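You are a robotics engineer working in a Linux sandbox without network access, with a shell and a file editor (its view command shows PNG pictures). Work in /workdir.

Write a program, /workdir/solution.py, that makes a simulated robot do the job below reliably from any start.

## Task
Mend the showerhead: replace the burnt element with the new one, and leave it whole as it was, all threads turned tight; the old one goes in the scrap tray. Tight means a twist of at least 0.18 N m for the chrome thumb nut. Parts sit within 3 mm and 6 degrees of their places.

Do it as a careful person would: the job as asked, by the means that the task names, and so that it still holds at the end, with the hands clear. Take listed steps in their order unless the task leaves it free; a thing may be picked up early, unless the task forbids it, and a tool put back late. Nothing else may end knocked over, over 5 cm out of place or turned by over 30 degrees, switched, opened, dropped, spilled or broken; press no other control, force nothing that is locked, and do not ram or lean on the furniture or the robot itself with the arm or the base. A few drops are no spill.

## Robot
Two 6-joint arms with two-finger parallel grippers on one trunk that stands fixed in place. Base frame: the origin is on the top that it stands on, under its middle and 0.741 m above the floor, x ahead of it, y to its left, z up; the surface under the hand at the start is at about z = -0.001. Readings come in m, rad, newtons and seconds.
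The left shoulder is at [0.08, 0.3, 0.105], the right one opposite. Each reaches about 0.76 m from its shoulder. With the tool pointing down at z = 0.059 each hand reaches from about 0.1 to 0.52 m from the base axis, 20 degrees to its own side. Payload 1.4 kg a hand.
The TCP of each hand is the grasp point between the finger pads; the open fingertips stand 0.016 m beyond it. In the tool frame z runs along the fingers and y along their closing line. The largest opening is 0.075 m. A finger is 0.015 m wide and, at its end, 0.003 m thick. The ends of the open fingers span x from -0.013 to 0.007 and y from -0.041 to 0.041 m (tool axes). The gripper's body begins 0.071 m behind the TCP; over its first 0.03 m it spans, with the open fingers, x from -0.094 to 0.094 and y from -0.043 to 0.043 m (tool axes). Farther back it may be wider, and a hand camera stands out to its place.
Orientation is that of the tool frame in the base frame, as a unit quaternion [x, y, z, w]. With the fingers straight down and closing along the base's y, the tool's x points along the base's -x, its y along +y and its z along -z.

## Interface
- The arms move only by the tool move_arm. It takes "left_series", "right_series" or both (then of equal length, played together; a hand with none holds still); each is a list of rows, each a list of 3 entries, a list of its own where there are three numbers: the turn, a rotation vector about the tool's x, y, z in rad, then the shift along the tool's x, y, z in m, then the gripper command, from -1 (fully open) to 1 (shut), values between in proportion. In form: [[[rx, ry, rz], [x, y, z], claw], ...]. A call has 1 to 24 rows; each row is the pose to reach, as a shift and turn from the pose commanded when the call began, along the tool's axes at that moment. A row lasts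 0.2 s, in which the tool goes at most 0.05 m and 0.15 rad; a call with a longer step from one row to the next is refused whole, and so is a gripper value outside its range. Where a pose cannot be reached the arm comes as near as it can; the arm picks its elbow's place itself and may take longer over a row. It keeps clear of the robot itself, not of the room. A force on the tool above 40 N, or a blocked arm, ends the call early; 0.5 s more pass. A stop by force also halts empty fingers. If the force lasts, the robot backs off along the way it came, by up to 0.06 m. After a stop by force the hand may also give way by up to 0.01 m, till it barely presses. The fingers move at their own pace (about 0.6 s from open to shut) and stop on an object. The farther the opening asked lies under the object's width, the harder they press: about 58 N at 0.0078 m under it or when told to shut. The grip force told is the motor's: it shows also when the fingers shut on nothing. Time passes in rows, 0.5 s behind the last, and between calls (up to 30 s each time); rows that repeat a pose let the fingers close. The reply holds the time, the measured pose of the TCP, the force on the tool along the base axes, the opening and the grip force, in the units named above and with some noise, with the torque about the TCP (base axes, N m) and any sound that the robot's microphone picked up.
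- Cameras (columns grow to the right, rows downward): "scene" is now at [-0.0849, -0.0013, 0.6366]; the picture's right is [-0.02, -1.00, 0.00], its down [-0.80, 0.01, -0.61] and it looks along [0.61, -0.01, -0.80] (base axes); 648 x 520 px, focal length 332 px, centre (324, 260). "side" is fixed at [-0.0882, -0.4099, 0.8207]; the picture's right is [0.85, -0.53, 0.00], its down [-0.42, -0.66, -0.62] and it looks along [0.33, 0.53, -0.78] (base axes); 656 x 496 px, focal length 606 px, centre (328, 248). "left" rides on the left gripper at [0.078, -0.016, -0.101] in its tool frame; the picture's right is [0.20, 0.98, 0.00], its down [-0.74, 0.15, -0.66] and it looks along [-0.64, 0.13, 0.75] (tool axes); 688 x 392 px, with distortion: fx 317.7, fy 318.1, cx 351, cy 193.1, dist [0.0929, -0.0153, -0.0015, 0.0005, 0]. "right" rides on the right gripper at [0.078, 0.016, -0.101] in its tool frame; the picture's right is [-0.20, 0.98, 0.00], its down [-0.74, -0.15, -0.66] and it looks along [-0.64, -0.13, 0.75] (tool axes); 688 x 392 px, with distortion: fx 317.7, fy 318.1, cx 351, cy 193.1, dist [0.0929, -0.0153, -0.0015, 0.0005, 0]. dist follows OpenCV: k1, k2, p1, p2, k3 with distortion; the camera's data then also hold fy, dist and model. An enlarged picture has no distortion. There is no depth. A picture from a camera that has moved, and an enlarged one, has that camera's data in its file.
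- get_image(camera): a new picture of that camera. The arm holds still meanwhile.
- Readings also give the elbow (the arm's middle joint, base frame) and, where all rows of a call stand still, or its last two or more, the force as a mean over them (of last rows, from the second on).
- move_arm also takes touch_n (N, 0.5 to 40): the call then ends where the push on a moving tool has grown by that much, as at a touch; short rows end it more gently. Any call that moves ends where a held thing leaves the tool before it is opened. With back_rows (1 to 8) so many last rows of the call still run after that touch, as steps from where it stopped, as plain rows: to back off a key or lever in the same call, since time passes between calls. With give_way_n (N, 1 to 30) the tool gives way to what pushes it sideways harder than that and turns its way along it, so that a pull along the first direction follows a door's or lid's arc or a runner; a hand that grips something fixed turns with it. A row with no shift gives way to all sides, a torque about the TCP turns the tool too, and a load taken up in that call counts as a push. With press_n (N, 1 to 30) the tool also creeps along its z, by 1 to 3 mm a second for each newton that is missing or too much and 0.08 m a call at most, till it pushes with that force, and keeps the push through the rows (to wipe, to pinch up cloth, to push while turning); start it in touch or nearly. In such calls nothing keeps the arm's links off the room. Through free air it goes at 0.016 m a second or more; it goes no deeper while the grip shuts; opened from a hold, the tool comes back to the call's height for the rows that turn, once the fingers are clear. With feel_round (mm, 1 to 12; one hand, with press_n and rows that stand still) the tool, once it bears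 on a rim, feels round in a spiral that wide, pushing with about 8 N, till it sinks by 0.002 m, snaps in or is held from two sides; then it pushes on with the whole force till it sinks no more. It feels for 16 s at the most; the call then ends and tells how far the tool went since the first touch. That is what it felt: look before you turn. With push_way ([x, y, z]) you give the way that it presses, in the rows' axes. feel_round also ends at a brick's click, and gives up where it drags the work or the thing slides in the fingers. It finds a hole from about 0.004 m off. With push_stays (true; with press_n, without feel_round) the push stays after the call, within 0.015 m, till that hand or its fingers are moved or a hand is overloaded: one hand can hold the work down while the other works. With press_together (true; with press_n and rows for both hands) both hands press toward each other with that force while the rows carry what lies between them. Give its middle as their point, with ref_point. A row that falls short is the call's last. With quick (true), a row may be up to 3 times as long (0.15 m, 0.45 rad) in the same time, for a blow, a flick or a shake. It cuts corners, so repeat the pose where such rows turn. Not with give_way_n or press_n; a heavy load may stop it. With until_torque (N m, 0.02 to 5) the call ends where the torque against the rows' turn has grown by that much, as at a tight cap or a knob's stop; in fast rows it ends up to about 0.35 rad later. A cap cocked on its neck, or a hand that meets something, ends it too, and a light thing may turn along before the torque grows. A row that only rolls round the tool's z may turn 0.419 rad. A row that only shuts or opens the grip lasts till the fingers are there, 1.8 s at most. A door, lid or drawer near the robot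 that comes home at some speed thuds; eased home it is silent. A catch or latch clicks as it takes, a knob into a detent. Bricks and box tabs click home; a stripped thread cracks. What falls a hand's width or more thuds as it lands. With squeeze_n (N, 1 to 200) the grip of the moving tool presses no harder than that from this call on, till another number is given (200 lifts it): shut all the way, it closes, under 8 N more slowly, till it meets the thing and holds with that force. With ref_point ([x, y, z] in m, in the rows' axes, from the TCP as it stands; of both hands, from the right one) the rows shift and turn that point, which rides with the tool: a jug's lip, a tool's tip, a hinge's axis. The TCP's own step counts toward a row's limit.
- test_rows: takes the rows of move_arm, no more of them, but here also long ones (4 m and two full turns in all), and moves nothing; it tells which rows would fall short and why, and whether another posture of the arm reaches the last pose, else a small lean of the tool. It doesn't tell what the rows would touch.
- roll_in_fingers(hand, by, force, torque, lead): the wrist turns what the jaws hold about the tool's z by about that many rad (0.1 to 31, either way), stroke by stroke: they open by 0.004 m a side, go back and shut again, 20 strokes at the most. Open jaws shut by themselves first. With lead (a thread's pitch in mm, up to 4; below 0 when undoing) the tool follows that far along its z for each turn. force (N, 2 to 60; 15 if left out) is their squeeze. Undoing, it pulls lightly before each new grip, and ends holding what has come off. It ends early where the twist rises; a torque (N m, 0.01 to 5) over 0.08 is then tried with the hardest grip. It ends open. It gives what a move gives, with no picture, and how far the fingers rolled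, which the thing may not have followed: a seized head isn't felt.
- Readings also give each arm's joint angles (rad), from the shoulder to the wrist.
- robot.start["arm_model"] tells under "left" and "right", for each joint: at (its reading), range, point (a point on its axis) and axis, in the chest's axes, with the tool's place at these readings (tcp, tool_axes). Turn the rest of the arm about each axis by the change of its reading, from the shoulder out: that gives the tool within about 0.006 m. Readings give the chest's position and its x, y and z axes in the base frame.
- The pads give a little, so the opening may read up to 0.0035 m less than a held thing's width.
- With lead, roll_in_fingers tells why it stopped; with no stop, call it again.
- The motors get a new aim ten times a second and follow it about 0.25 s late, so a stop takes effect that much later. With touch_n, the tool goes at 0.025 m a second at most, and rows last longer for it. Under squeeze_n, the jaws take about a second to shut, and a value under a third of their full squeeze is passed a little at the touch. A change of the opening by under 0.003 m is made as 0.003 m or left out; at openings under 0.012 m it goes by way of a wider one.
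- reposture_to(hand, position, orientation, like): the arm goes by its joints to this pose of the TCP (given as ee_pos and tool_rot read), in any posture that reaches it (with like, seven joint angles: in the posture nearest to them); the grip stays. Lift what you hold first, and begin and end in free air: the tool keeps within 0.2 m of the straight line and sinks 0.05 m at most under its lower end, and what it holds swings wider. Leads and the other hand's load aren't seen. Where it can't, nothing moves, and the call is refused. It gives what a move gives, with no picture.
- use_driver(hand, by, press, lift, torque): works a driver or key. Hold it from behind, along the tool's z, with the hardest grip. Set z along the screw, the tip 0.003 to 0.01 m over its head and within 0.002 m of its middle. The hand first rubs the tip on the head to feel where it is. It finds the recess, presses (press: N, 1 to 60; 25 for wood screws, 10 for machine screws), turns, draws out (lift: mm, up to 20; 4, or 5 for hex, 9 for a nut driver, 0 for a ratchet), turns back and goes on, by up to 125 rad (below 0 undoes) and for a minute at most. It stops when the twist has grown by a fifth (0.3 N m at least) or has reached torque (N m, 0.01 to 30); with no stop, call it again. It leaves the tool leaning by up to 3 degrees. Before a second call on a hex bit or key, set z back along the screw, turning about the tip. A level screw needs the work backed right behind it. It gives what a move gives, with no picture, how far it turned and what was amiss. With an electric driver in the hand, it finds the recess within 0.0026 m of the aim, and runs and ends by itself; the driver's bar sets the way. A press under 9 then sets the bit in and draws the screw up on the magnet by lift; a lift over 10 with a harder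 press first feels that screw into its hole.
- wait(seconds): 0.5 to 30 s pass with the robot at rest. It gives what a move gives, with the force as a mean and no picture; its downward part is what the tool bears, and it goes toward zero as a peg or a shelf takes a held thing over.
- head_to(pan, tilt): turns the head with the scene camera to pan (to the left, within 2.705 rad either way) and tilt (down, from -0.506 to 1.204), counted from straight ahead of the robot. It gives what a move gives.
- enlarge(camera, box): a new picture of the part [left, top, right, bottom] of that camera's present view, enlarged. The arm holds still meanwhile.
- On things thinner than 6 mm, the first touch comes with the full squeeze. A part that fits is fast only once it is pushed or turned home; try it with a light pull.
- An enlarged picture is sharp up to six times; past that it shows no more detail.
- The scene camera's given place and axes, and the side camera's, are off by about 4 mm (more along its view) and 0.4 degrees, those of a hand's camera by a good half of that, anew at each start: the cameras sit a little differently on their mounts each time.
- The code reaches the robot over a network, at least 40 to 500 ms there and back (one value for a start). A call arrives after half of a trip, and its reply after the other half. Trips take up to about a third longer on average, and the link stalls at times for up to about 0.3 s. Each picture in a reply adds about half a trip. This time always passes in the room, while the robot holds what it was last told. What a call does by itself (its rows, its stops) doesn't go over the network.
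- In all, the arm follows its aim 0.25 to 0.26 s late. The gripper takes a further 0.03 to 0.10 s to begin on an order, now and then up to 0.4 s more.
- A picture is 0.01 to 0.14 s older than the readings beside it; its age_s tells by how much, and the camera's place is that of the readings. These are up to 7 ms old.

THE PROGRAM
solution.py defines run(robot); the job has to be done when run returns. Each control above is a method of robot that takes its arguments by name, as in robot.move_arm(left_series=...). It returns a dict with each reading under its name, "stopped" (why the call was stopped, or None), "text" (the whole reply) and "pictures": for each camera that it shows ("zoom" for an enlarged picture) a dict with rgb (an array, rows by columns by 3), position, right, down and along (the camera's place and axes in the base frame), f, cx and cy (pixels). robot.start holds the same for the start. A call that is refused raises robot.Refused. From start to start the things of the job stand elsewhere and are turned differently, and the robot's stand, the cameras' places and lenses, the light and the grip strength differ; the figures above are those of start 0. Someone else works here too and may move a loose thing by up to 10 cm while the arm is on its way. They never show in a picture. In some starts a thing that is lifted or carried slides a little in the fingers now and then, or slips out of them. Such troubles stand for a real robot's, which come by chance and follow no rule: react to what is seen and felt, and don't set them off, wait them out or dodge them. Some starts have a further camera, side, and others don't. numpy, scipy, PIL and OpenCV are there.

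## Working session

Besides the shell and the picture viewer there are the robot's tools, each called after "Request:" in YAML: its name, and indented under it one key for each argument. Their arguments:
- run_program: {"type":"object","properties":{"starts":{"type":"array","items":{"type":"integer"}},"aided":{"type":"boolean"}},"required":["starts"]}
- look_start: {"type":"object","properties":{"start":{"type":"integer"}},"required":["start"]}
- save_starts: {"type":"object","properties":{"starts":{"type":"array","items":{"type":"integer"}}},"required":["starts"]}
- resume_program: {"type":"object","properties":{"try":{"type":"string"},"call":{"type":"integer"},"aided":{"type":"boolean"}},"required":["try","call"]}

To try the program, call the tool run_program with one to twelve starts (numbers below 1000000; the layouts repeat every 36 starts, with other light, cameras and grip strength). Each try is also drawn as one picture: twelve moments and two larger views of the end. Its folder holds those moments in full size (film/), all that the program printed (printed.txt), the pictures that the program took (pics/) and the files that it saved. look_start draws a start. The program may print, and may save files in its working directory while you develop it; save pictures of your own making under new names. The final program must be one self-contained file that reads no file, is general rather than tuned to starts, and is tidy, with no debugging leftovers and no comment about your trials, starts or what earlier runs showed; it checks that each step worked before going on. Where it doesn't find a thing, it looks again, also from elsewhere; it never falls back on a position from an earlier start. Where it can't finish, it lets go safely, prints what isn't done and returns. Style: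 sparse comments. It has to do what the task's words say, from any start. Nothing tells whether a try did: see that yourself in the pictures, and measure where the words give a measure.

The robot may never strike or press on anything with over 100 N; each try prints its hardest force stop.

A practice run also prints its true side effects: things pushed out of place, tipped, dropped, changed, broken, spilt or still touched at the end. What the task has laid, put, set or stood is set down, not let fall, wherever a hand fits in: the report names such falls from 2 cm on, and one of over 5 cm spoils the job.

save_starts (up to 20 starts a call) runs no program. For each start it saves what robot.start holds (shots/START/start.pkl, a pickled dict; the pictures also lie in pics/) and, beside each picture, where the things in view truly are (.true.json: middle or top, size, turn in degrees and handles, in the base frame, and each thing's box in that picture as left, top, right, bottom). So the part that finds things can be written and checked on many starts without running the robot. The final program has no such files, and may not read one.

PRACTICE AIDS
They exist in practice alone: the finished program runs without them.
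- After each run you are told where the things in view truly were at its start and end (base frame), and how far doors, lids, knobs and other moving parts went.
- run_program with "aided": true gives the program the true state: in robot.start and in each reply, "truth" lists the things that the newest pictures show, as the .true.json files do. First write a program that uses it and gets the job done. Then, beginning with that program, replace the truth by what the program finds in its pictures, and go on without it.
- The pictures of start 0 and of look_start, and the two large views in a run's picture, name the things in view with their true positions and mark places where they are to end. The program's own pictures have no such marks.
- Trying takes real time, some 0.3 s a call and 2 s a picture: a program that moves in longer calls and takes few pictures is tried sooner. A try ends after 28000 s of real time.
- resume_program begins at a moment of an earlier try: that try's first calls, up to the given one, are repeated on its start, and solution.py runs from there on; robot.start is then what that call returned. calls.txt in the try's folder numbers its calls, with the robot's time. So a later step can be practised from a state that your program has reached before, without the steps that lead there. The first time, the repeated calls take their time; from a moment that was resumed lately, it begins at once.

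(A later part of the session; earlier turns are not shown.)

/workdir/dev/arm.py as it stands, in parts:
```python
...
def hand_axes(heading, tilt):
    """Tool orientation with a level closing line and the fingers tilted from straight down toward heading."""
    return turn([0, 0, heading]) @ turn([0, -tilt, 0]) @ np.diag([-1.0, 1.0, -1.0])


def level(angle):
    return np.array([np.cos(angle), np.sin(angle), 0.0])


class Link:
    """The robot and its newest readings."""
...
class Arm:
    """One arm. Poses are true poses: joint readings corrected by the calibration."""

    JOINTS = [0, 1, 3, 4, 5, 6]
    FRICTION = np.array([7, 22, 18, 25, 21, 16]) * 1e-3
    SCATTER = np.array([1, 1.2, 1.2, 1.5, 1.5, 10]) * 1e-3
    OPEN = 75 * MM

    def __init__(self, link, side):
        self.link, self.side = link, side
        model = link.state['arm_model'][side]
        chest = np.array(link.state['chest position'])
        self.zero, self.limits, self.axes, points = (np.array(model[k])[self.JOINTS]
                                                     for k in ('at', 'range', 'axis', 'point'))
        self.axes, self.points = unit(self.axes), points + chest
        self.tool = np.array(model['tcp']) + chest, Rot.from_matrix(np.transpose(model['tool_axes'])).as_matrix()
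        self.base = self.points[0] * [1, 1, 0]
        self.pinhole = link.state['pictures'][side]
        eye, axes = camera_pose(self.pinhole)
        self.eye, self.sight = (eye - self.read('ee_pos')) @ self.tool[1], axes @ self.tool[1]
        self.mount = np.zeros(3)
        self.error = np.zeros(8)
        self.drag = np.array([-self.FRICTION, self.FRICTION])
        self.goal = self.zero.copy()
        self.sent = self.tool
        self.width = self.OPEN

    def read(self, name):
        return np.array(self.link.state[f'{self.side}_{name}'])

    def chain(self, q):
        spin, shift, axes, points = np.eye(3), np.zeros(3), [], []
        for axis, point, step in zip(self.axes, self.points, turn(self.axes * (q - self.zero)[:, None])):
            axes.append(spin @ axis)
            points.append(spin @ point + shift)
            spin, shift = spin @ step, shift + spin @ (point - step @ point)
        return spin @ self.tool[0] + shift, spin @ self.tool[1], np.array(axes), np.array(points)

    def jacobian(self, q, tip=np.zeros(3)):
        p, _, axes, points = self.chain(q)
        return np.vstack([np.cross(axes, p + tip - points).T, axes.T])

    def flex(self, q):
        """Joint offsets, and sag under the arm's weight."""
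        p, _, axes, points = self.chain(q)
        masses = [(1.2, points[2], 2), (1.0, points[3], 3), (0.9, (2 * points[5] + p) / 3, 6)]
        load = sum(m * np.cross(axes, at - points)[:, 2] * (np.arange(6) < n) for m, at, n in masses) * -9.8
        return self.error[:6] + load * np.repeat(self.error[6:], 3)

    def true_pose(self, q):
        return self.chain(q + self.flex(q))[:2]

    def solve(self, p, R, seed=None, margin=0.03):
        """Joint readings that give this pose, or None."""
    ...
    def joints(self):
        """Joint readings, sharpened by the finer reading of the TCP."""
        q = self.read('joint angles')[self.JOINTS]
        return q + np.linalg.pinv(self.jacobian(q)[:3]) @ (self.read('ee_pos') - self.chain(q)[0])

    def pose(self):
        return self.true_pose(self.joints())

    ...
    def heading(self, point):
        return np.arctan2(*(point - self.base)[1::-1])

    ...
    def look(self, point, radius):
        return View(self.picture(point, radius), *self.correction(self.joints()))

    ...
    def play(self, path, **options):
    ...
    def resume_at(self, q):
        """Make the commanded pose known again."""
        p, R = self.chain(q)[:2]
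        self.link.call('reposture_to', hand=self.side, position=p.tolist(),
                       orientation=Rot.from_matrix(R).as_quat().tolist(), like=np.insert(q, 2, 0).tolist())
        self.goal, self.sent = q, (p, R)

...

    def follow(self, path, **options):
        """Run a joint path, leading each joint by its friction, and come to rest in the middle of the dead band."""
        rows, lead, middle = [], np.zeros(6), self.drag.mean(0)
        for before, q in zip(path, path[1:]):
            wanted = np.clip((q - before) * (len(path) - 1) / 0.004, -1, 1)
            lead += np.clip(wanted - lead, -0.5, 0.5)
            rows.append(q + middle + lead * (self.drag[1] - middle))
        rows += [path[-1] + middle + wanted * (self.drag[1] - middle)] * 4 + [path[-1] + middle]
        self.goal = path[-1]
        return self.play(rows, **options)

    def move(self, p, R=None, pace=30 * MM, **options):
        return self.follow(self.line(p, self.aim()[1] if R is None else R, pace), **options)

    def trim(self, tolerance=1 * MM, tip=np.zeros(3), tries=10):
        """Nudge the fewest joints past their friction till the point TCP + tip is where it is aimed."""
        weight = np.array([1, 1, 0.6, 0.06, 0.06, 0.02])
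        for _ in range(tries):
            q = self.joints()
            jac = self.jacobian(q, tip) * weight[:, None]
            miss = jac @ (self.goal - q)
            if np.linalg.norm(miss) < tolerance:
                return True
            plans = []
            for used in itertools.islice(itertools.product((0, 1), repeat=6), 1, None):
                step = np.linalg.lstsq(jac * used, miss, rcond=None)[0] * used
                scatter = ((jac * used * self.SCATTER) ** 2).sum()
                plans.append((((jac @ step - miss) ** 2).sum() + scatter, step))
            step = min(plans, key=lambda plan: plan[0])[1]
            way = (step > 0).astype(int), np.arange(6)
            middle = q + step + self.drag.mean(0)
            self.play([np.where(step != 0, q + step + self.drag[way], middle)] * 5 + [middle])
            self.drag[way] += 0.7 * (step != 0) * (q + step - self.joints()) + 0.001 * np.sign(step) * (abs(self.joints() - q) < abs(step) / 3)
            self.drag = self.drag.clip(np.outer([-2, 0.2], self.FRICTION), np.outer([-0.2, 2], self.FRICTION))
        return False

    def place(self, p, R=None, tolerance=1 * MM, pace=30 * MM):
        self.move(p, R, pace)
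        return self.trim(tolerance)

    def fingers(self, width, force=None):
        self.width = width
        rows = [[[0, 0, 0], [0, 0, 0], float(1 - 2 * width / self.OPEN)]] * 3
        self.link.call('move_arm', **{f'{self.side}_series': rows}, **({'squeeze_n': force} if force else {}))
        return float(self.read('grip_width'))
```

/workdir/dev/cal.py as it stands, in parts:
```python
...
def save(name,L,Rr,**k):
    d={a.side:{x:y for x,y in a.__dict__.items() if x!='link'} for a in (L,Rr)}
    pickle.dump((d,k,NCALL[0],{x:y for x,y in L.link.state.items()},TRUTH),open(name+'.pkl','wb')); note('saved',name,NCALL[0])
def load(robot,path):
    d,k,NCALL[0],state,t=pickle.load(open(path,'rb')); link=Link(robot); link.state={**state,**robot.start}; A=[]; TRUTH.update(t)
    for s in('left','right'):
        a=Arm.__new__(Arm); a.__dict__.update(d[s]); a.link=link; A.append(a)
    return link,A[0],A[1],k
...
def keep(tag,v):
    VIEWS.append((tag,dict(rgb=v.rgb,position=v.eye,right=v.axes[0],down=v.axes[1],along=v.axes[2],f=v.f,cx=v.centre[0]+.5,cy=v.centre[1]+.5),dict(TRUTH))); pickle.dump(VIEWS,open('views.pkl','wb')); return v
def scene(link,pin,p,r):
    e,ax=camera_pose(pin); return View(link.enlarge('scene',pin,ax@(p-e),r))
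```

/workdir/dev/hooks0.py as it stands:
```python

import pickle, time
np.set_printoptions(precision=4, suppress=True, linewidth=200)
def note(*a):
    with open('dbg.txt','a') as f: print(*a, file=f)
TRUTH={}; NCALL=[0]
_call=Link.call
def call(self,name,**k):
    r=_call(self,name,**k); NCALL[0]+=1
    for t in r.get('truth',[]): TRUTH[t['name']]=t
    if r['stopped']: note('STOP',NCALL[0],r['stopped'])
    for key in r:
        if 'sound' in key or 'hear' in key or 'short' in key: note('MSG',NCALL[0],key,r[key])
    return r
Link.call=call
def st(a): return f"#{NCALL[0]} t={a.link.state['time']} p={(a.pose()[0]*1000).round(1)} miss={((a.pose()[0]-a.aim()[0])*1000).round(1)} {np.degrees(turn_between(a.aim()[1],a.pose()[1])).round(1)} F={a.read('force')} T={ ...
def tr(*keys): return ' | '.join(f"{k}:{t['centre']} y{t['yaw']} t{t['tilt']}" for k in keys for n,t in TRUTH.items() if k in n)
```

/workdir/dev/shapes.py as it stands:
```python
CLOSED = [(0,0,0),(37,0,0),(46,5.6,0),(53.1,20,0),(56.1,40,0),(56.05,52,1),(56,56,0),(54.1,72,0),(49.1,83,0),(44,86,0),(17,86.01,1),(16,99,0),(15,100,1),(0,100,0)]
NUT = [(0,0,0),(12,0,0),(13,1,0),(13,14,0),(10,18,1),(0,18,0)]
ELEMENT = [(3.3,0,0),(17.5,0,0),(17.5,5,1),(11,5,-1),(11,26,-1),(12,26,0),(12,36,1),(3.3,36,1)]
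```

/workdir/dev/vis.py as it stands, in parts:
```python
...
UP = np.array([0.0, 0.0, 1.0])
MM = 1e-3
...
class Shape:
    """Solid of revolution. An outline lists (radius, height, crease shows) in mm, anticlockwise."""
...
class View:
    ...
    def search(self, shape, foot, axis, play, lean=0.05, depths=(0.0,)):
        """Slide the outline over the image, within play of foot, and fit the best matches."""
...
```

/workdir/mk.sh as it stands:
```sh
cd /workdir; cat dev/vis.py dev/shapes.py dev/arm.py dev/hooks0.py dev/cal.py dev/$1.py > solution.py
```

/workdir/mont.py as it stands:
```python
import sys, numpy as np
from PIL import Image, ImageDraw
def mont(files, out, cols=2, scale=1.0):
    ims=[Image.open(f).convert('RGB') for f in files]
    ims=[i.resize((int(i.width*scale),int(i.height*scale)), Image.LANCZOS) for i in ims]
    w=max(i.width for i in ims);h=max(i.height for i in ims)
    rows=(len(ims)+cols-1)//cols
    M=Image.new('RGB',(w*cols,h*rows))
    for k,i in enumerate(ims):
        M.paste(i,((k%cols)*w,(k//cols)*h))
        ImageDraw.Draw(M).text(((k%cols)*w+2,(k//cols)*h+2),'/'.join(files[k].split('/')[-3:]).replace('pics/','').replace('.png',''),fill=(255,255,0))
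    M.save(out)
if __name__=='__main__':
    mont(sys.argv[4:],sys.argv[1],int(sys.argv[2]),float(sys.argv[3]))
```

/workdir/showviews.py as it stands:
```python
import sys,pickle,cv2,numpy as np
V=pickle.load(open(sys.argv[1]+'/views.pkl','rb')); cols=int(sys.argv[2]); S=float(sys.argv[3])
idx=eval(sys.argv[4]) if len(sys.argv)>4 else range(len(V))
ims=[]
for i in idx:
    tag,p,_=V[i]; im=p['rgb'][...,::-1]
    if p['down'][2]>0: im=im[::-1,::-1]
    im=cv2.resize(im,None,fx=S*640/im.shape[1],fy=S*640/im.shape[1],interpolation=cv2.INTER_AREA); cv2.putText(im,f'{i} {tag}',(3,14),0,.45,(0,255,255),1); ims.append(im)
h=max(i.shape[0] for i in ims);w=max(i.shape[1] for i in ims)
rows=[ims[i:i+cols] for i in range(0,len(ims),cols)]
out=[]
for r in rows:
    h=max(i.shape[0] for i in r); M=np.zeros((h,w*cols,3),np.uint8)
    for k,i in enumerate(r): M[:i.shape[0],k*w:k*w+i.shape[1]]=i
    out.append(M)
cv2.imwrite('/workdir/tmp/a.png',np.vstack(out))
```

View /workdir/tmp/a.png

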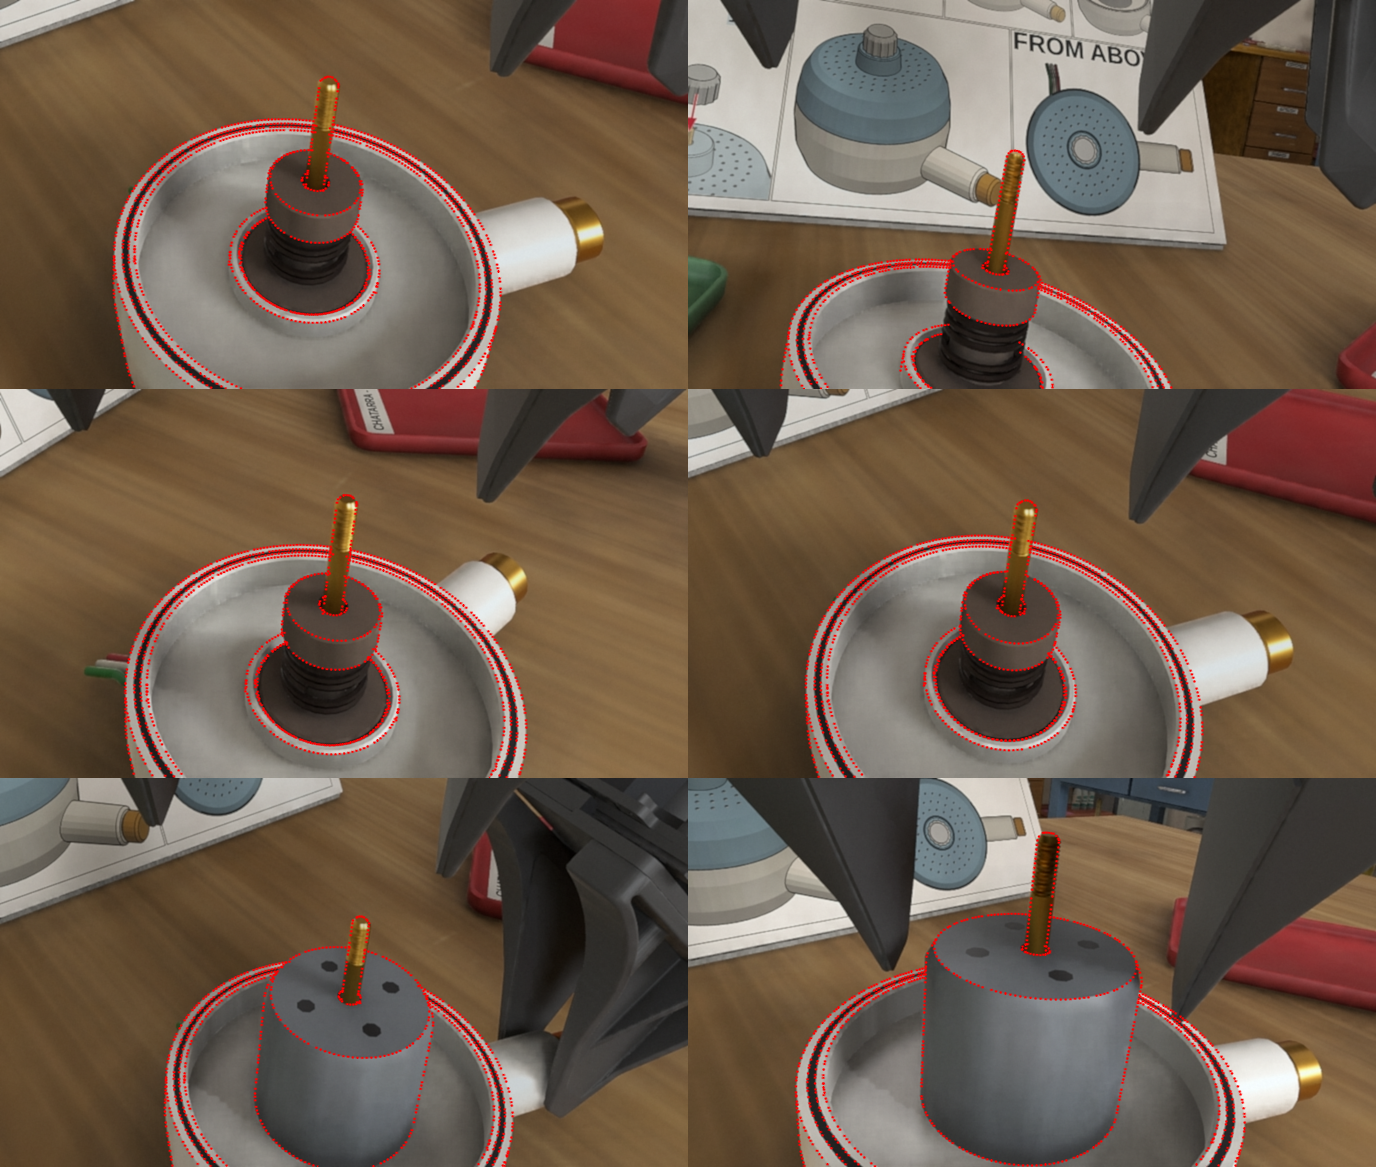

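```bash
cd /workdir && cp -r dev dev_old1 && python3 - <<'EOF'
import re
s=open('dev/arm.py').read()
s=s.replace('''    FRICTION = np.array([7, 22, 18, 25, 21, 16]) * 1e-3
''','''    FRICTION = np.array([8, 8.4, 8.4, 24, 20, 15]) * 1e-3
    STIFFNESS = np.array([80, 80, 80, 10, 10, 10])
''')
s=s.replace('''        self.drag = np.array([-self.FRICTION, self.FRICTION])
''','''        self.learnt = np.zeros((2, 6))
        self.burden = 0.0
''')
a=s.index('    def flex('); b=s.index('    def true_pose')
s=s[:a]+'''    def load(self, q):
        """Joint torques from the arm's own weight."""
        p, _, axes, points = self.chain(q)
        masses = [(1.2, points[2], 2), (1.0, points[3], 3), (0.9, (2 * points[5] + p) / 3, 6)]
        return -9.8 * sum(m * np.cross(axes, at - points)[:, 2] * (np.arange(6) < n) for m, at, n in masses)

    def drag(self, q):
        """How far each joint's command must lead it to stop at q, moving backward and forward."""
        load = self.load(q)
        bias = self.burden * self.jacobian(q)[2] / self.STIFFNESS - 0.0007 * load
        return bias + np.outer([-1, 1], self.FRICTION + 0.0025 * abs(load)) + self.learnt

    def learn(self, way, miss, gain):
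        """Correct the leads by what the joints that moved have missed."""
        self.learnt += gain * miss * abs(way) * np.where(np.outer([-1, 1], way) > 0, 1, 0.3)
        self.learnt = self.learnt.clip(-0.018, 0.018)

'''+s[b:]
s=s.replace("return self.chain(q + self.flex(q))[:2]","return self.chain(q + self.error[:6] + self.load(q) * np.repeat(self.error[6:], 3))[:2]")
a=s.index('    def follow('); b=s.index('    def move(')
s=s[:a]+'''    def follow(self, path, free=True, **options):
        """Run a joint path, leading each joint by its friction, and come to rest in the middle of the dead band."""
        rows, lead = [], np.zeros(6)
        for before, q in zip(path, path[1:]):
            way = np.clip((q - before) * (len(path) - 1) / 0.004, -1, 1)
            lead += np.clip(way - lead, -0.5, 0.5)
            back, forth = self.drag(q)
            rows.append(q + (back * (1 - lead) + forth * (1 + lead)) / 2)
        rows += [q + (back * (1 - way) + forth * (1 + way)) / 2] * 4 + [q + (back + forth) / 2]
        self.goal, start = q, self.joints()
        stopped = self.play(rows, **options)
        if free and not stopped:
            end = self.joints()
            self.learn(np.trunc(way) * (abs(end - start) > 0.004), q - end, 0.5)
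        return stopped

'''+s[b:]
a=s.index("            way = (step > 0)"); b=s.index('        return False')
s=s[:a]+'''            back, forth = self.drag(q)
            middle = (back + forth) / 2
            self.play([q + step + np.select([step > 0, step < 0], [forth, back], middle)] * 5 + [q + step + middle])
            moved = self.joints() - q
            self.learn(np.sign(step), step - moved + 0.0015 * np.sign(step) * (abs(moved) < abs(step) / 3), 0.7)
'''+s[b:]
open('dev/arm.py','w').write(s)
s=open('dev/cal.py').read()
s=s.replace("a.link=link; A.append(a)","a.link=link; A.append(a); a.__dict__.pop('drag',0); a.__dict__.setdefault('learnt',np.zeros((2,6))); a.__dict__.setdefault('burden',0)")
open('dev/cal.py','w').write(s)
EOF
cat > dev/e13.py <<'EOF'

BODY=[(0,0,0),(37,0,0),(46,5.6,0),(53.1,20,0),(56,40,0),(56,52,1),(53.55,52,1),(52,52,1),(50.2,52,1),(50.2,40,0),(22.2,40,0),(22.2,46.2,1),(19.5,46.2,0),(19.5,40,0),(2.5,40,0),(2.5,109.8,0),(1.5,111,0),(0,111,0)]
R_,hf,r_,hh=18.2,4.5,13.4,26
EL=[(3.3,0,0),(R_-.6,0,0),(R_,.6,0),(R_,hf-.6,0),(R_-.6,hf,1),(11,hf,-1),(11,hh,-1),(r_-.6,hh,0),(r_,hh+.6,0),(r_,35.4,0),(r_-.6,36,1),(3.8,36,1)]
up=lambda o,h:[(r,z+h,c) for r,z,c in o]
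def run(robot):
    link,L,Rr,k=load(robot,'/workdir/runs/015_start6/s3.pkl'); foot=k['foot']+[0,.014,0]; pin=k['pin']
    def at(arm,p,z,a=None,tilt=30):
        R=hand_axes(arm.heading(p) if a is None else a,np.radians(tilt))
        return np.r_[p[:2],foot[2]+z]-R[:,2]*.007, R
    L.resume_at(L.goal); Rr.resume_at(Rr.goal)
    el=np.array([.283,.215,foot[2]+.004])
    L.move(*at(L,el,.16))
    Rr.move(*at(Rr,foot,.15,tilt=15)); v=keep('R look',Rr.look(foot+.07*UP,.06)); f,a,sc=v.search(Shape(BODY,up(EL,40)),foot,UP,.008,.01,np.arange(-6,7,3)*MM); note(f,a,sc,st(Rr))
    Rr.fingers(.045); Rr.move(*at(Rr,f,.135)); note(st(Rr)); Rr.place(*at(Rr,f,.075),pace=.012); note(st(Rr))
    Rr.fingers(0,20); note(st(Rr),tr('burnt','body'))
    for z in (.085,.11,.16):
        Rr.move(*at(Rr,f,z),pace=.01,free=False); note(st(Rr),tr('burnt','body'))
    keep('burnt held',Rr.look(Rr.pose()[0]-.022*UP,.028))
    spot=np.array([.312,-.269,0]); Rr.move(*at(Rr,spot,.16)); note(st(Rr)); Rr.move(*at(Rr,spot,.055)); note(st(Rr)); Rr.move(*at(Rr,spot,.036),pace=.005,free=False); note(st(Rr),tr('burnt'))
    Rr.fingers(.045); Rr.move(*at(Rr,spot,.09,tilt=5)); keep('burnt down',Rr.look(spot+.018*UP,.03)); Rr.move(*at(Rr,spot,.2))
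    L.fingers(.075)
    for da,z,t in [(0,.1,5),(-.6,.07,5),(.3,.07,10),(0,.055,10)]:
        L.move(*at(L,el,z,L.heading(el)+da,t)); v=keep('new',L.look(el+.018*UP,.027)); e,a,sc=v.search(Shape(EL),el,UP,.006,.01); note(e,a,sc,st(L),tr('new'))
    el=np.r_[e[:2],el[2]]
    L.fingers(.045); L.move(*at(L,el,.06)); L.place(*at(L,el,.039),pace=.01); keep('new pre',L.look(el+.018*UP,.027))
    L.fingers(0,20); note(st(L),tr('new')); keep('new gripped',L.look(el+.018*UP,.027))
    L.move(*at(L,el,.16)); note(st(L),tr('new')); keep('new held',L.look(L.pose()[0]-.022*UP,.027))
    a=L.heading(foot)
    for sg in (1,-1):
        L.move(*at(L,foot+sg*.05*level(a+np.pi/2)-.04*level(a),.16,a)); keep('stand off',L.look(foot+.075*UP,.06)); keep('held',L.look(L.pose()[0]-.022*UP,.027)); note(st(L),tr('new','body'))
    L.move(*at(L,foot,.153,a)); keep('over',L.look(foot+.12*UP,.045)); keep('scene',scene(link,pin,foot+.09*UP,.08))
    save('s4',L,Rr,foot=foot,pin=pin)
EOF
sh mk.sh e13
```

```text
(no output)
```

Request:
resume_program:
  try: "015_start6"
  call: 227
  aided: true

```text
start 6: the program crashed; ended at 567 s after 1 calls; force stops 0; side effects: none; picture: runs/017_start6/film.png
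truly, at the start (base frame, m): shower head body middle [0.273, -0.012, 0.052], turned -106.0 degrees; pale blue spray plate middle [0.281, 0.015, 0.07], turned -106.0 degrees; new element middle [0.281, 0.213, 0.019], turned 70.0 degrees; chrome thumb nut middle [0.281, 0.015, 0.106], turned -106.0 degrees; scrap tray inside top [0.312, -0.269, 0.001], turned -58.0 degrees; scrap tray middle [0.312, -0.269, 0.003], turned -58.0 degrees; shower parts tray middle [0.302, 0.242, 0.003], turned -107.0 degrees; shower head leaflet middle [0.582, 0.006, 0.129], turned -86.0 degrees
truly, at the end (base frame, m): shower head body middle [0.27, 0.004, 0.052], turned -106.0 degrees; grey heating chamber middle [0.267, 0.299, 0.022], turned -54.0 degrees; pale blue spray plate middle [0.366, 0.256, 0.028], turned -65.0 degrees; new element middle [0.281, 0.213, 0.019], turned 70.0 degrees; chrome thumb nut middle [0.351, 0.151, 0.01], turned -129.0 degrees; burnt element middle [0.278, 0.031, 0.055], turned -106.0 degrees; scrap tray inside top [0.312, -0.269, 0.001], turned -58.0 degrees; scrap tray middle [0.312, -0.269, 0.003], turned -58.0 degrees; shower parts tray middle [0.302, 0.242, 0.003], turned -107.0 degrees; shower head leaflet middle [0.582, 0.006, 0.129], turned -86.0 degrees
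Traceback (most recent call last):
  File "solution.py", line 513, in run
    L.resume_at(L.goal); Rr.resume_at(Rr.goal)
    ~~~~~~~~~~~^^^^^^^^
  File "solution.py", line 373, in resume_at
    self.link.call('reposture_to', hand=self.side, position=p.tolist(),
    ~~~~~~~~~~~~~~^^^^^^^^^^^^^^^^^^^^^^^^^^^^^^^^^^^^^^^^^^^^^^^^^^^^^
  File "solution.py", line 446, in call
    r=_call(self,name,**k); NCALL[0]+=1
  File "solution.py", line 232, in call
    reply = getattr(self.robot, name)(**arguments)
Refused: it found no way there; nothing moved
```

```bash
cd /workdir && python3 - <<'EOF'
s=open('dev/e13.py').read()
s=s.replace("    L.resume_at(L.goal); Rr.resume_at(Rr.goal)\n","    note(st(L)); L.sent=L.chain(L.joints())[:2]; L.goal=L.joints()\n")
s=s.replace("    L.move(*at(L,el,.16))\n","    L.move(*at(L,el,.16),free=False); note(st(L)); L.resume_at(L.goal); Rr.resume_at(Rr.goal)\n")
open('dev/e13.py','w').write(s)
EOF
sh mk.sh e13
```

```text
(no output)
```

Request:
resume_program:
  try: "015_start6"
  call: 227
  aided: true

```text
start 6: the program ran to its end; ended at 651 s after 48 calls; force stops 0; side effects: sh element is still touched; picture: runs/018_start6/film.png
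truly, at the start (base frame, m): shower head body middle [0.273, -0.012, 0.052], turned -106.0 degrees; pale blue spray plate middle [0.281, 0.015, 0.07], turned -106.0 degrees; new element middle [0.281, 0.213, 0.019], turned 70.0 degrees; chrome thumb nut middle [0.281, 0.015, 0.106], turned -106.0 degrees; scrap tray inside top [0.312, -0.269, 0.001], turned -58.0 degrees; scrap tray middle [0.312, -0.269, 0.003], turned -58.0 degrees; shower parts tray middle [0.302, 0.242, 0.003], turned -107.0 degrees; shower head leaflet middle [0.582, 0.006, 0.129], turned -86.0 degrees
truly, at the end (base frame, m): shower head body middle [0.261, -0.295, 0.056], turned -148.0 degrees; grey heating chamber middle [0.267, 0.299, 0.022], turned -54.0 degrees; pale blue spray plate middle [0.366, 0.256, 0.028], turned -65.0 degrees; new element middle [0.278, 0.03, 0.131], turned 46.0 degrees; chrome thumb nut middle [0.351, 0.151, 0.01], turned -129.0 degrees; burnt element middle [0.285, -0.28, 0.059], turned -148.0 degrees; scrap tray inside top [0.312, -0.269, 0.001], turned -58.0 degrees; scrap tray middle [0.312, -0.269, 0.003], turned -58.0 degrees; shower parts tray middle [0.302, 0.242, 0.003], turned -107.0 degrees; shower head leaflet middle [0.582, 0.006, 0.129], turned -86.0 degrees
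```

```bash
cd /workdir && cat runs/018_start6/dbg.txt; python3 showviews.py runs/018_start6 3 0.8 "range(12)"
```

```text
#227 t=566.3 p=[276.   46.  183.1] miss=[-3.1 25.4 27.8] [ 0.4 -0.7  3.9] F=[ 0.2 -0.4 -2.5] T=[ 0.1   0.07 -0.05] w=0.0718 gf=0.1
#228 t=569.3 p=[282.4 207.1 168.9] miss=[ 2.7 -9.1  7.5] [-2.4 -2.2  0.7] F=[-0.6 -0.1 -0.9] T=[0.   0.04 0.01] w=0.0718 gf=0.0
[ 0.277   0.0314 -0.0031] [0.005  0.0052 1.    ] 0.7279617641967021 #232 t=573.8 p=[281.2  29.1 150.8] miss=[ 1.2 -1.7 -1.3] [-0.2 -0.1 -0.4] F=[0.3 2.  0.6] T=[-0.02  0.    0.02] w=0.075 gf=0.0
#234 t=578.9 p=[272.1  29.6 137.7] miss=[-2.9  1.1  1.3] [0.2 0.3 0.4] F=[-0.3  0.9  0.4] T=[0.02 0.02 0.02] w=0.0452 gf=0.1
#236 t=583.7 p=[275.2  28.7  76.7] miss=[0.2 0.2 0.3] [ 0.  -0.6 -0.2] F=[ 0.3 -0.1 -0.5] T=[-0.03 -0.01 -0.02] w=0.0452 gf=0.1
#237 t=586.0 p=[275.7  28.4  76.7] miss=[ 0.6 -0.1  0.3] [-0.1 -0.7 -0.3] F=[0.  0.  0.1] T=[-0.04  0.12 -0.01] w=0.0246 gf=16.3 burnt:[0.277, 0.032, 0.055] y-105.0 t0 | body:[0.269, 0.005, 0.052] y-105.0 t0
#238 t=588.2 p=[270.3  20.5  78.6] miss=[-4.8 -8.  -7.8] [-2.1  0.9 -0.2] F=[-0.6 -1.5 -3.7] T=[0.01 0.   0.04] w=0.0246 gf=16.3 burnt:[0.27, 0.023, 0.056] y-105.0 t2 | body:[0.263, -0.004, 0.054] y-105.0 t2
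#239 t=590.6 p=[270.6  20.3  99.9] miss=[ -4.5  -8.2 -11.5] [-2.9  1.5 -0.3] F=[-0.3  1.3 -3.7] T=[-0.09  0.02  0.  ] w=0.0244 gf=19.9 burnt:[0.27, 0.023, 0.077] y-104.0 t2 | body:[0.263, -0.004, 0.075] y-104.0 t2
#240 t=593.5 p=[271.   22.3 149.2] miss=[ -4.   -6.2 -12.1] [-2.7  1.3 -0. ] F=[ 0.6 -0.6 -4.1] T=[-0.01  0.03  0.01] w=0.0244 gf=19.7 burnt:[0.271, 0.025, 0.126] y-104.0 t2 | body:[0.265, -0.002, 0.124] y-104.0 t2
#242 t=597.7 p=[ 300.5 -268.1  154.8] miss=[-8.   1.3 -6.6] [-0.  3. -0.] F=[ 0.5  1.1 -4.2] T=[0.04 0.01 0.03] w=0.0244 gf=19.8
#243 t=600.3 p=[ 298.1 -268.    62.9] miss=[-10.5   1.4   6.6] [ 0.3  1.7 -0. ] F=[-6.3  0.7 11.5] T=[-0.04 -0.03 -0.04] w=0.0236 gf=16.6
#244 t=602.9 p=[ 298.9 -267.9   60.4] miss=[-9.6  1.5 23. ] [ 0.3  1.6 -0. ] F=[-11.8   0.   27.9] T=[-0.13  0.11 -0.08] w=0.0236 gf=16.1 burnt:[0.278, -0.275, 0.059] y-153.0 t0
[0.2819 0.2152 0.0009] [ 0.0083 -0.0036  1.    ] 0.5026551104857073 #251 t=614.0 p=[280.5 215.6 101.1] miss=[-1.9  0.4 -1.2] [0.2 0.3 0. ] F=[-0.6  0.2 -1. ] T=[-0.02  0.    0.03] w=0.0748 gf=0.1 new:[0.281, 0.213, 0.019] y70.0 t0
[0.2814 0.2147 0.0007] [ 0.0084 -0.0016  1.    ] 0.5736829081780223 #253 t=617.5 p=[284.1 215.1  72.9] miss=[ 1.5 -0.4  0.6] [-0.2 -0.4  0.1] F=[-0.5  0.4 -0.8] T=[-0.02 -0.03 -0.02] w=0.0748 gf=0.1 new:[0.281, 0.213, 0.019] y70.0 t0
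[0.2815 0.2148 0.0006] [ 0.006  -0.0071  1.    ] 0.580779062801953 #255 t=621.5 p=[281.4 214.2  72.6] miss=[-0.3 -0.9  0.4] [-0.1 -0.2 -0.1] F=[-0.7 -0.2 -0.5] T=[ 0.01 -0.05  0.  ] w=0.0748 gf=0.1 new:[0.281, 0.213, 0.019] y70.0 t0
[0.2813 0.2148 0.0003] [ 0.0056 -0.0041  1.    ] 0.5811576673702449 #257 t=624.4 p=[283.7 215.9  56.2] miss=[ 1.9  0.5 -1. ] [-0.2 -0.1  0.2] F=[-0.1  0.1 -0.4] T=[ 0.02 -0.02  0.01] w=0.0748 gf=0.1 new:[0.281, 0.213, 0.019] y70.0 t0
#263 t=636.9 p=[277.7 215.9  41.5] miss=[-0.3 -0.2  1.1] [-0.1  0.3 -0. ] F=[-0.8  1.  -0.1] T=[ 0.   -0.01 -0.01] w=0.0261 gf=18.9 new:[0.281, 0.213, 0.019] y70.0 t0
#265 t=640.1 p=[279.  215.6 161.7] miss=[ 1.  -0.5  0.3] [-0.2 -0.1 -0.1] F=[-0.6 -0.8 -1.3] T=[-0.01 -0.05 -0.02] w=0.026 gf=18.4 new:[0.281, 0.212, 0.139] y75.0 t0
#269 t=643.3 p=[294.1  97.4 161.1] miss=[ 2.3 -0.3 -0.3] [ 0.  -0.3 -0.1] F=[-0.3 -0.8 -0.8] T=[ 0.01 -0.03  0.01] w=0.026 gf=18.6 new:[0.294, 0.092, 0.138] y46.0 t1 | body:[0.261, -0.295, 0.056] y-148.0 t0
#272 t=646.6 p=[214.6  36.2 161.6] miss=[-0.1  2.2  0.2] [ 0.6  0.2 -0.1] F=[ 0.2 -0.7  1.8] T=[0.03 0.03 0.  ] w=0.026 gf=18.5 new:[0.214, 0.031, 0.137] y46.0 t1 | body:[0.261, -0.295, 0.056] y-148.0 t0
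saved s4 275
```

View /workdir/tmp/a.png

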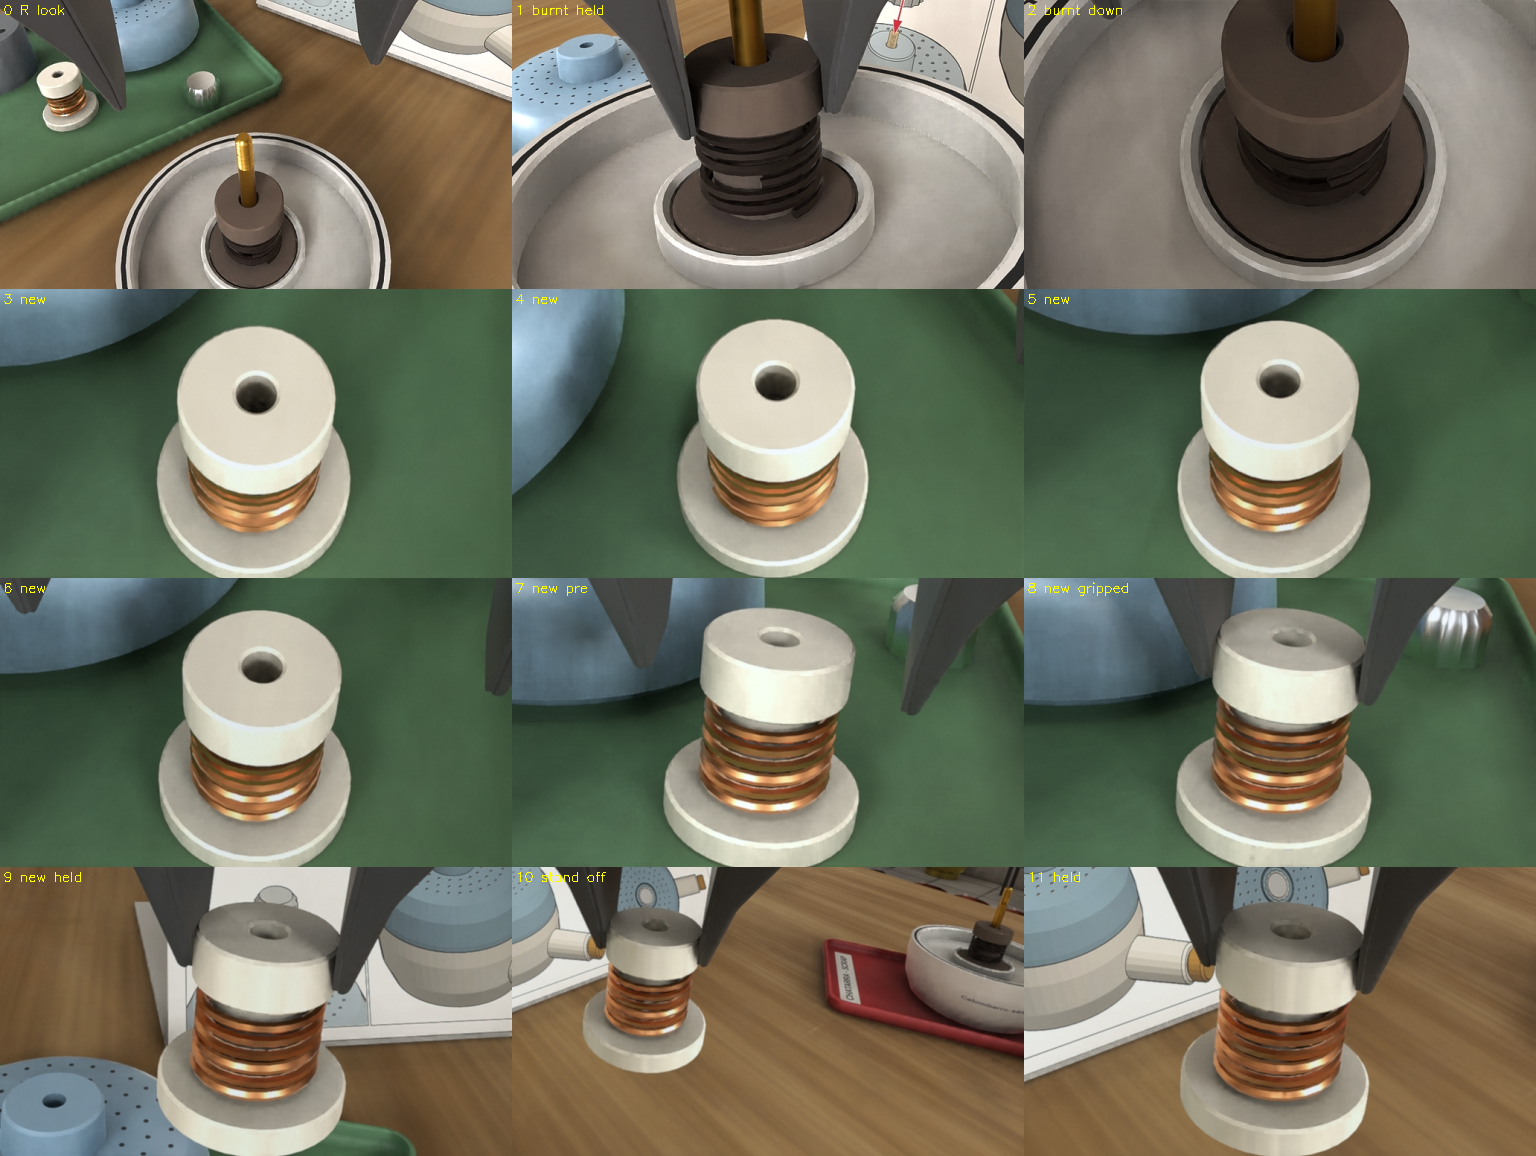

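```bash
cd /workdir
cat > tmp/k1.py <<'EOF'
import pickle,json,glob,types
exec(open('/workdir/dev/vis.py').read()); exec(open('/workdir/dev/arm.py').read())
np.set_printoptions(precision=2,suppress=True,linewidth=200)
def truth(s):
    T={}
    for f in glob.glob(f'/workdir/shots/{s}/pics/*.true.json'):
        for t in json.load(open(f))['things']: T[t['name']]=t
    return T
def arms(s):
    link=Link(types.SimpleNamespace(start=pickle.load(open(f'/workdir/shots/{s}/start.pkl','rb')))); return Arm(link,'left'),Arm(link,'right')
if __name__=='__main__':
  L,R=arms(6); print(L.limits.T)
  for t in (10,20,30,40,50):
    q=L.solve(L.base+[.38,0,.08],hand_axes(0,np.radians(t))); J=L.jacobian(q); print(t,J[2],(J@(J[2]/L.STIFFNESS))*1000)
  for s in range(18):
    L,R=arms(s); c=np.array(truth(s)['chrome thumb nut']['centre'])-.109*UP; out=''
    for phi in range(50,131,10):
        a=np.radians(phi); ok=''
        for arm,h,z in((L,a-np.pi,.055),(R,a,.08)):
            seed=arm.solve(arm.base+.33*level(arm.heading(c))+.12*UP,hand_axes(arm.heading(c),.5))
            q=arm.solve(c+z*UP-.007*level(h),hand_axes(h,np.radians(50)),seed)
            ok+='-' if q is None else 'b' if np.linalg.norm((c-.135*level(h)-arm.base)[:2])<.115 else 'X'
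        out+=' '+ok
    print(s,out,np.degrees([L.heading(c)+np.pi,R.heading(c)]).round())
EOF
python3 tmp/k1.py; python3 mont.py tmp/a.png 2 1 runs/015_start6/film/$(ls runs/015_start6/film | sed -n 9p) start0/pics/000_side.png
```

```text
[[-2.58 -1.54  0.03 -1.54  0.03 -2.06]
 [ 3.02  2.06  3.05  1.54  3.11  2.06]]
10 [-0.   -0.36 -0.25  0.   -0.    0.  ] [ 0.9  -0.    2.4  -0.01 -7.46 -0.  ]
20 [ 0.   -0.36 -0.29 -0.04 -0.    0.  ] [  2.11  -0.     2.84  -0.01 -12.21  -0.  ]
30 [ 0.   -0.36 -0.33 -0.08 -0.    0.  ] [  3.17  -0.     3.64  -0.   -16.8   -0.  ]
40 [ 0.   -0.36 -0.36 -0.12 -0.    0.  ] [  3.98  -0.     4.71  -0.   -21.09  -0.  ]
50 [ 0.   -0.36 -0.39 -0.16 -0.    0.  ] [  4.43  -0.     5.92  -0.   -24.92  -0.  ]
0  XX XX XX XX XX XX XX XX XX [138.  48.]
1  XX XX XX XX XX XX XX XX XX [114.  60.]
2  XX XX XX XX XX XX XX XX XX [130.  49.]
3  XX XX XX XX XX XX XX XX XX [119.  68.]
4  XX XX XX XX XX XX XX XX XX [128.  40.]
5  XX XX XX XX XX XX XX XX XX [113.  58.]
6  XX XX XX XX XX XX XX XX XX [128.  55.]
7  XX XX XX XX XX XX XX XX X- [135.  42.]
8  XX XX XX XX XX XX XX XX XX [127.  52.]
9  XX XX XX XX XX XX XX XX XX [124.  59.]
10  -X XX XX XX XX XX XX XX XX [143.  55.]
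11  XX XX XX XX XX XX XX XX XX [125.  48.]
12  XX XX XX XX XX XX XX XX XX [140.  54.]
13  -X XX XX XX XX XX XX XX XX [142.  60.]
14  XX XX XX XX XX XX XX XX XX [122.  51.]
15  XX XX XX XX XX XX XX XX XX [120.  46.]
16  XX XX XX XX XX XX XX XX XX [115.  63.]
17  -X XX XX XX XX XX bX bX bX [131.  72.]
```

```bash
cd /workdir && python3 - <<'EOF'
s=open('dev/e13.py').read()
head=s[:s.index("    el=np.array")]
open('dev/e14.py','w').write(head+'''
    el=np.array([.283,.215,foot[2]+.004])
    L.move(*at(L,el,.16),free=False); L.resume_at(L.goal); Rr.resume_at(Rr.goal)
    S=Shape(BODY,up(EL,40)); a=np.radians(90); F={}
    for arm,h in((Rr,a),(L,a-np.pi)):
        arm.move(*at(arm,foot-.05*level(h),.14,h)); v=arm.look(foot+.07*UP,.06); F[arm],ax,sc=v.search(S,foot,UP,.008,.01,np.arange(-6,7,3)*MM); note(F[arm],ax,sc)
        arm.move(*at(arm,foot-.09*level(h),.13,h,50))
    keep('R sees L',Rr.look(foot+.13*UP,.3))
    L.fingers(.064); Rr.fingers(.038)
    L.move(*at(L,F[L],.085,a-np.pi,50),pace=.015); L.place(*at(L,F[L],.054,a-np.pi,50),pace=.01); note(st(L))
    L.move(*at(L,F[L],.048,a-np.pi,50),pace=.005,free=False); note(st(L),tr('body'))
    Rr.move(*at(Rr,F[Rr]-.03*level(a),.085,a,50),pace=.015); note(st(Rr)); Rr.place(*at(Rr,F[Rr],.075,a,50),pace=.008); note(st(Rr))
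    keep('scene',scene(link,pin,foot+.11*UP,.13)); keep('L',L.look(foot+.07*UP,.2)); keep('R',Rr.look(foot+.07*UP,.2))
    Rr.fingers(0,200); note(st(Rr),tr('burnt','body'))
    save('s4',L,Rr,foot=foot,pin=pin,FL=F[L],FR=F[Rr])
    def bear(arm,force):
        rows=[]
        for arm.burden in np.linspace(arm.burden,force,int(abs(force-arm.burden)/3)+2)[1:]: rows.append(arm.goal+arm.drag(arm.goal).mean(0))
        arm.play(rows+rows[-1:]*2); note(arm.side,force,st(arm),tr('burnt','body'))
    for f in (-8,-16,-24): bear(L,f)
    z=Rr.pose()[0][2]
    for f in range(4,30,2):
        bear(Rr,f)
        if Rr.pose()[0][2]>z+.006: break
    note(st(L)); keep('scene',scene(link,pin,foot+.11*UP,.13)); keep('R',Rr.look(foot+.07*UP,.2))
''')
EOF
sh mk.sh e14
```

```text
(no output)
```

Request:
resume_program:
  try: "015_start6"
  call: 227
  aided: true

```text
start 6: the program ran to its end; ended at 653 s after 52 calls; force stops 0; side effects: sh body is still touched; sh burnt is still touched; picture: runs/019_start6/film.png
truly, at the start (base frame, m): shower head body middle [0.273, -0.012, 0.052], turned -106.0 degrees; pale blue spray plate middle [0.281, 0.015, 0.07], turned -106.0 degrees; new element middle [0.281, 0.213, 0.019], turned 70.0 degrees; chrome thumb nut middle [0.281, 0.015, 0.106], turned -106.0 degrees; scrap tray inside top [0.312, -0.269, 0.001], turned -58.0 degrees; scrap tray middle [0.312, -0.269, 0.003], turned -58.0 degrees; shower parts tray middle [0.302, 0.242, 0.003], turned -107.0 degrees; shower head leaflet middle [0.582, 0.006, 0.129], turned -86.0 degrees
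truly, at the end (base frame, m): shower head body middle [0.267, 0.005, 0.052], turned -106.0 degrees; grey heating chamber middle [0.267, 0.299, 0.022], turned -54.0 degrees; pale blue spray plate middle [0.366, 0.256, 0.028], turned -65.0 degrees; new element middle [0.281, 0.213, 0.019], turned 70.0 degrees; chrome thumb nut middle [0.351, 0.151, 0.01], turned -129.0 degrees; burnt element middle [0.275, 0.032, 0.055], turned -107.0 degrees; scrap tray inside top [0.312, -0.269, 0.001], turned -58.0 degrees; shower parts tray middle [0.302, 0.242, 0.003], turned -107.0 degrees; shower head leaflet middle [0.582, 0.006, 0.129], turned -86.0 degrees; scrap tray middle [0.312, -0.269, 0.003], turned -58.0 degrees
```

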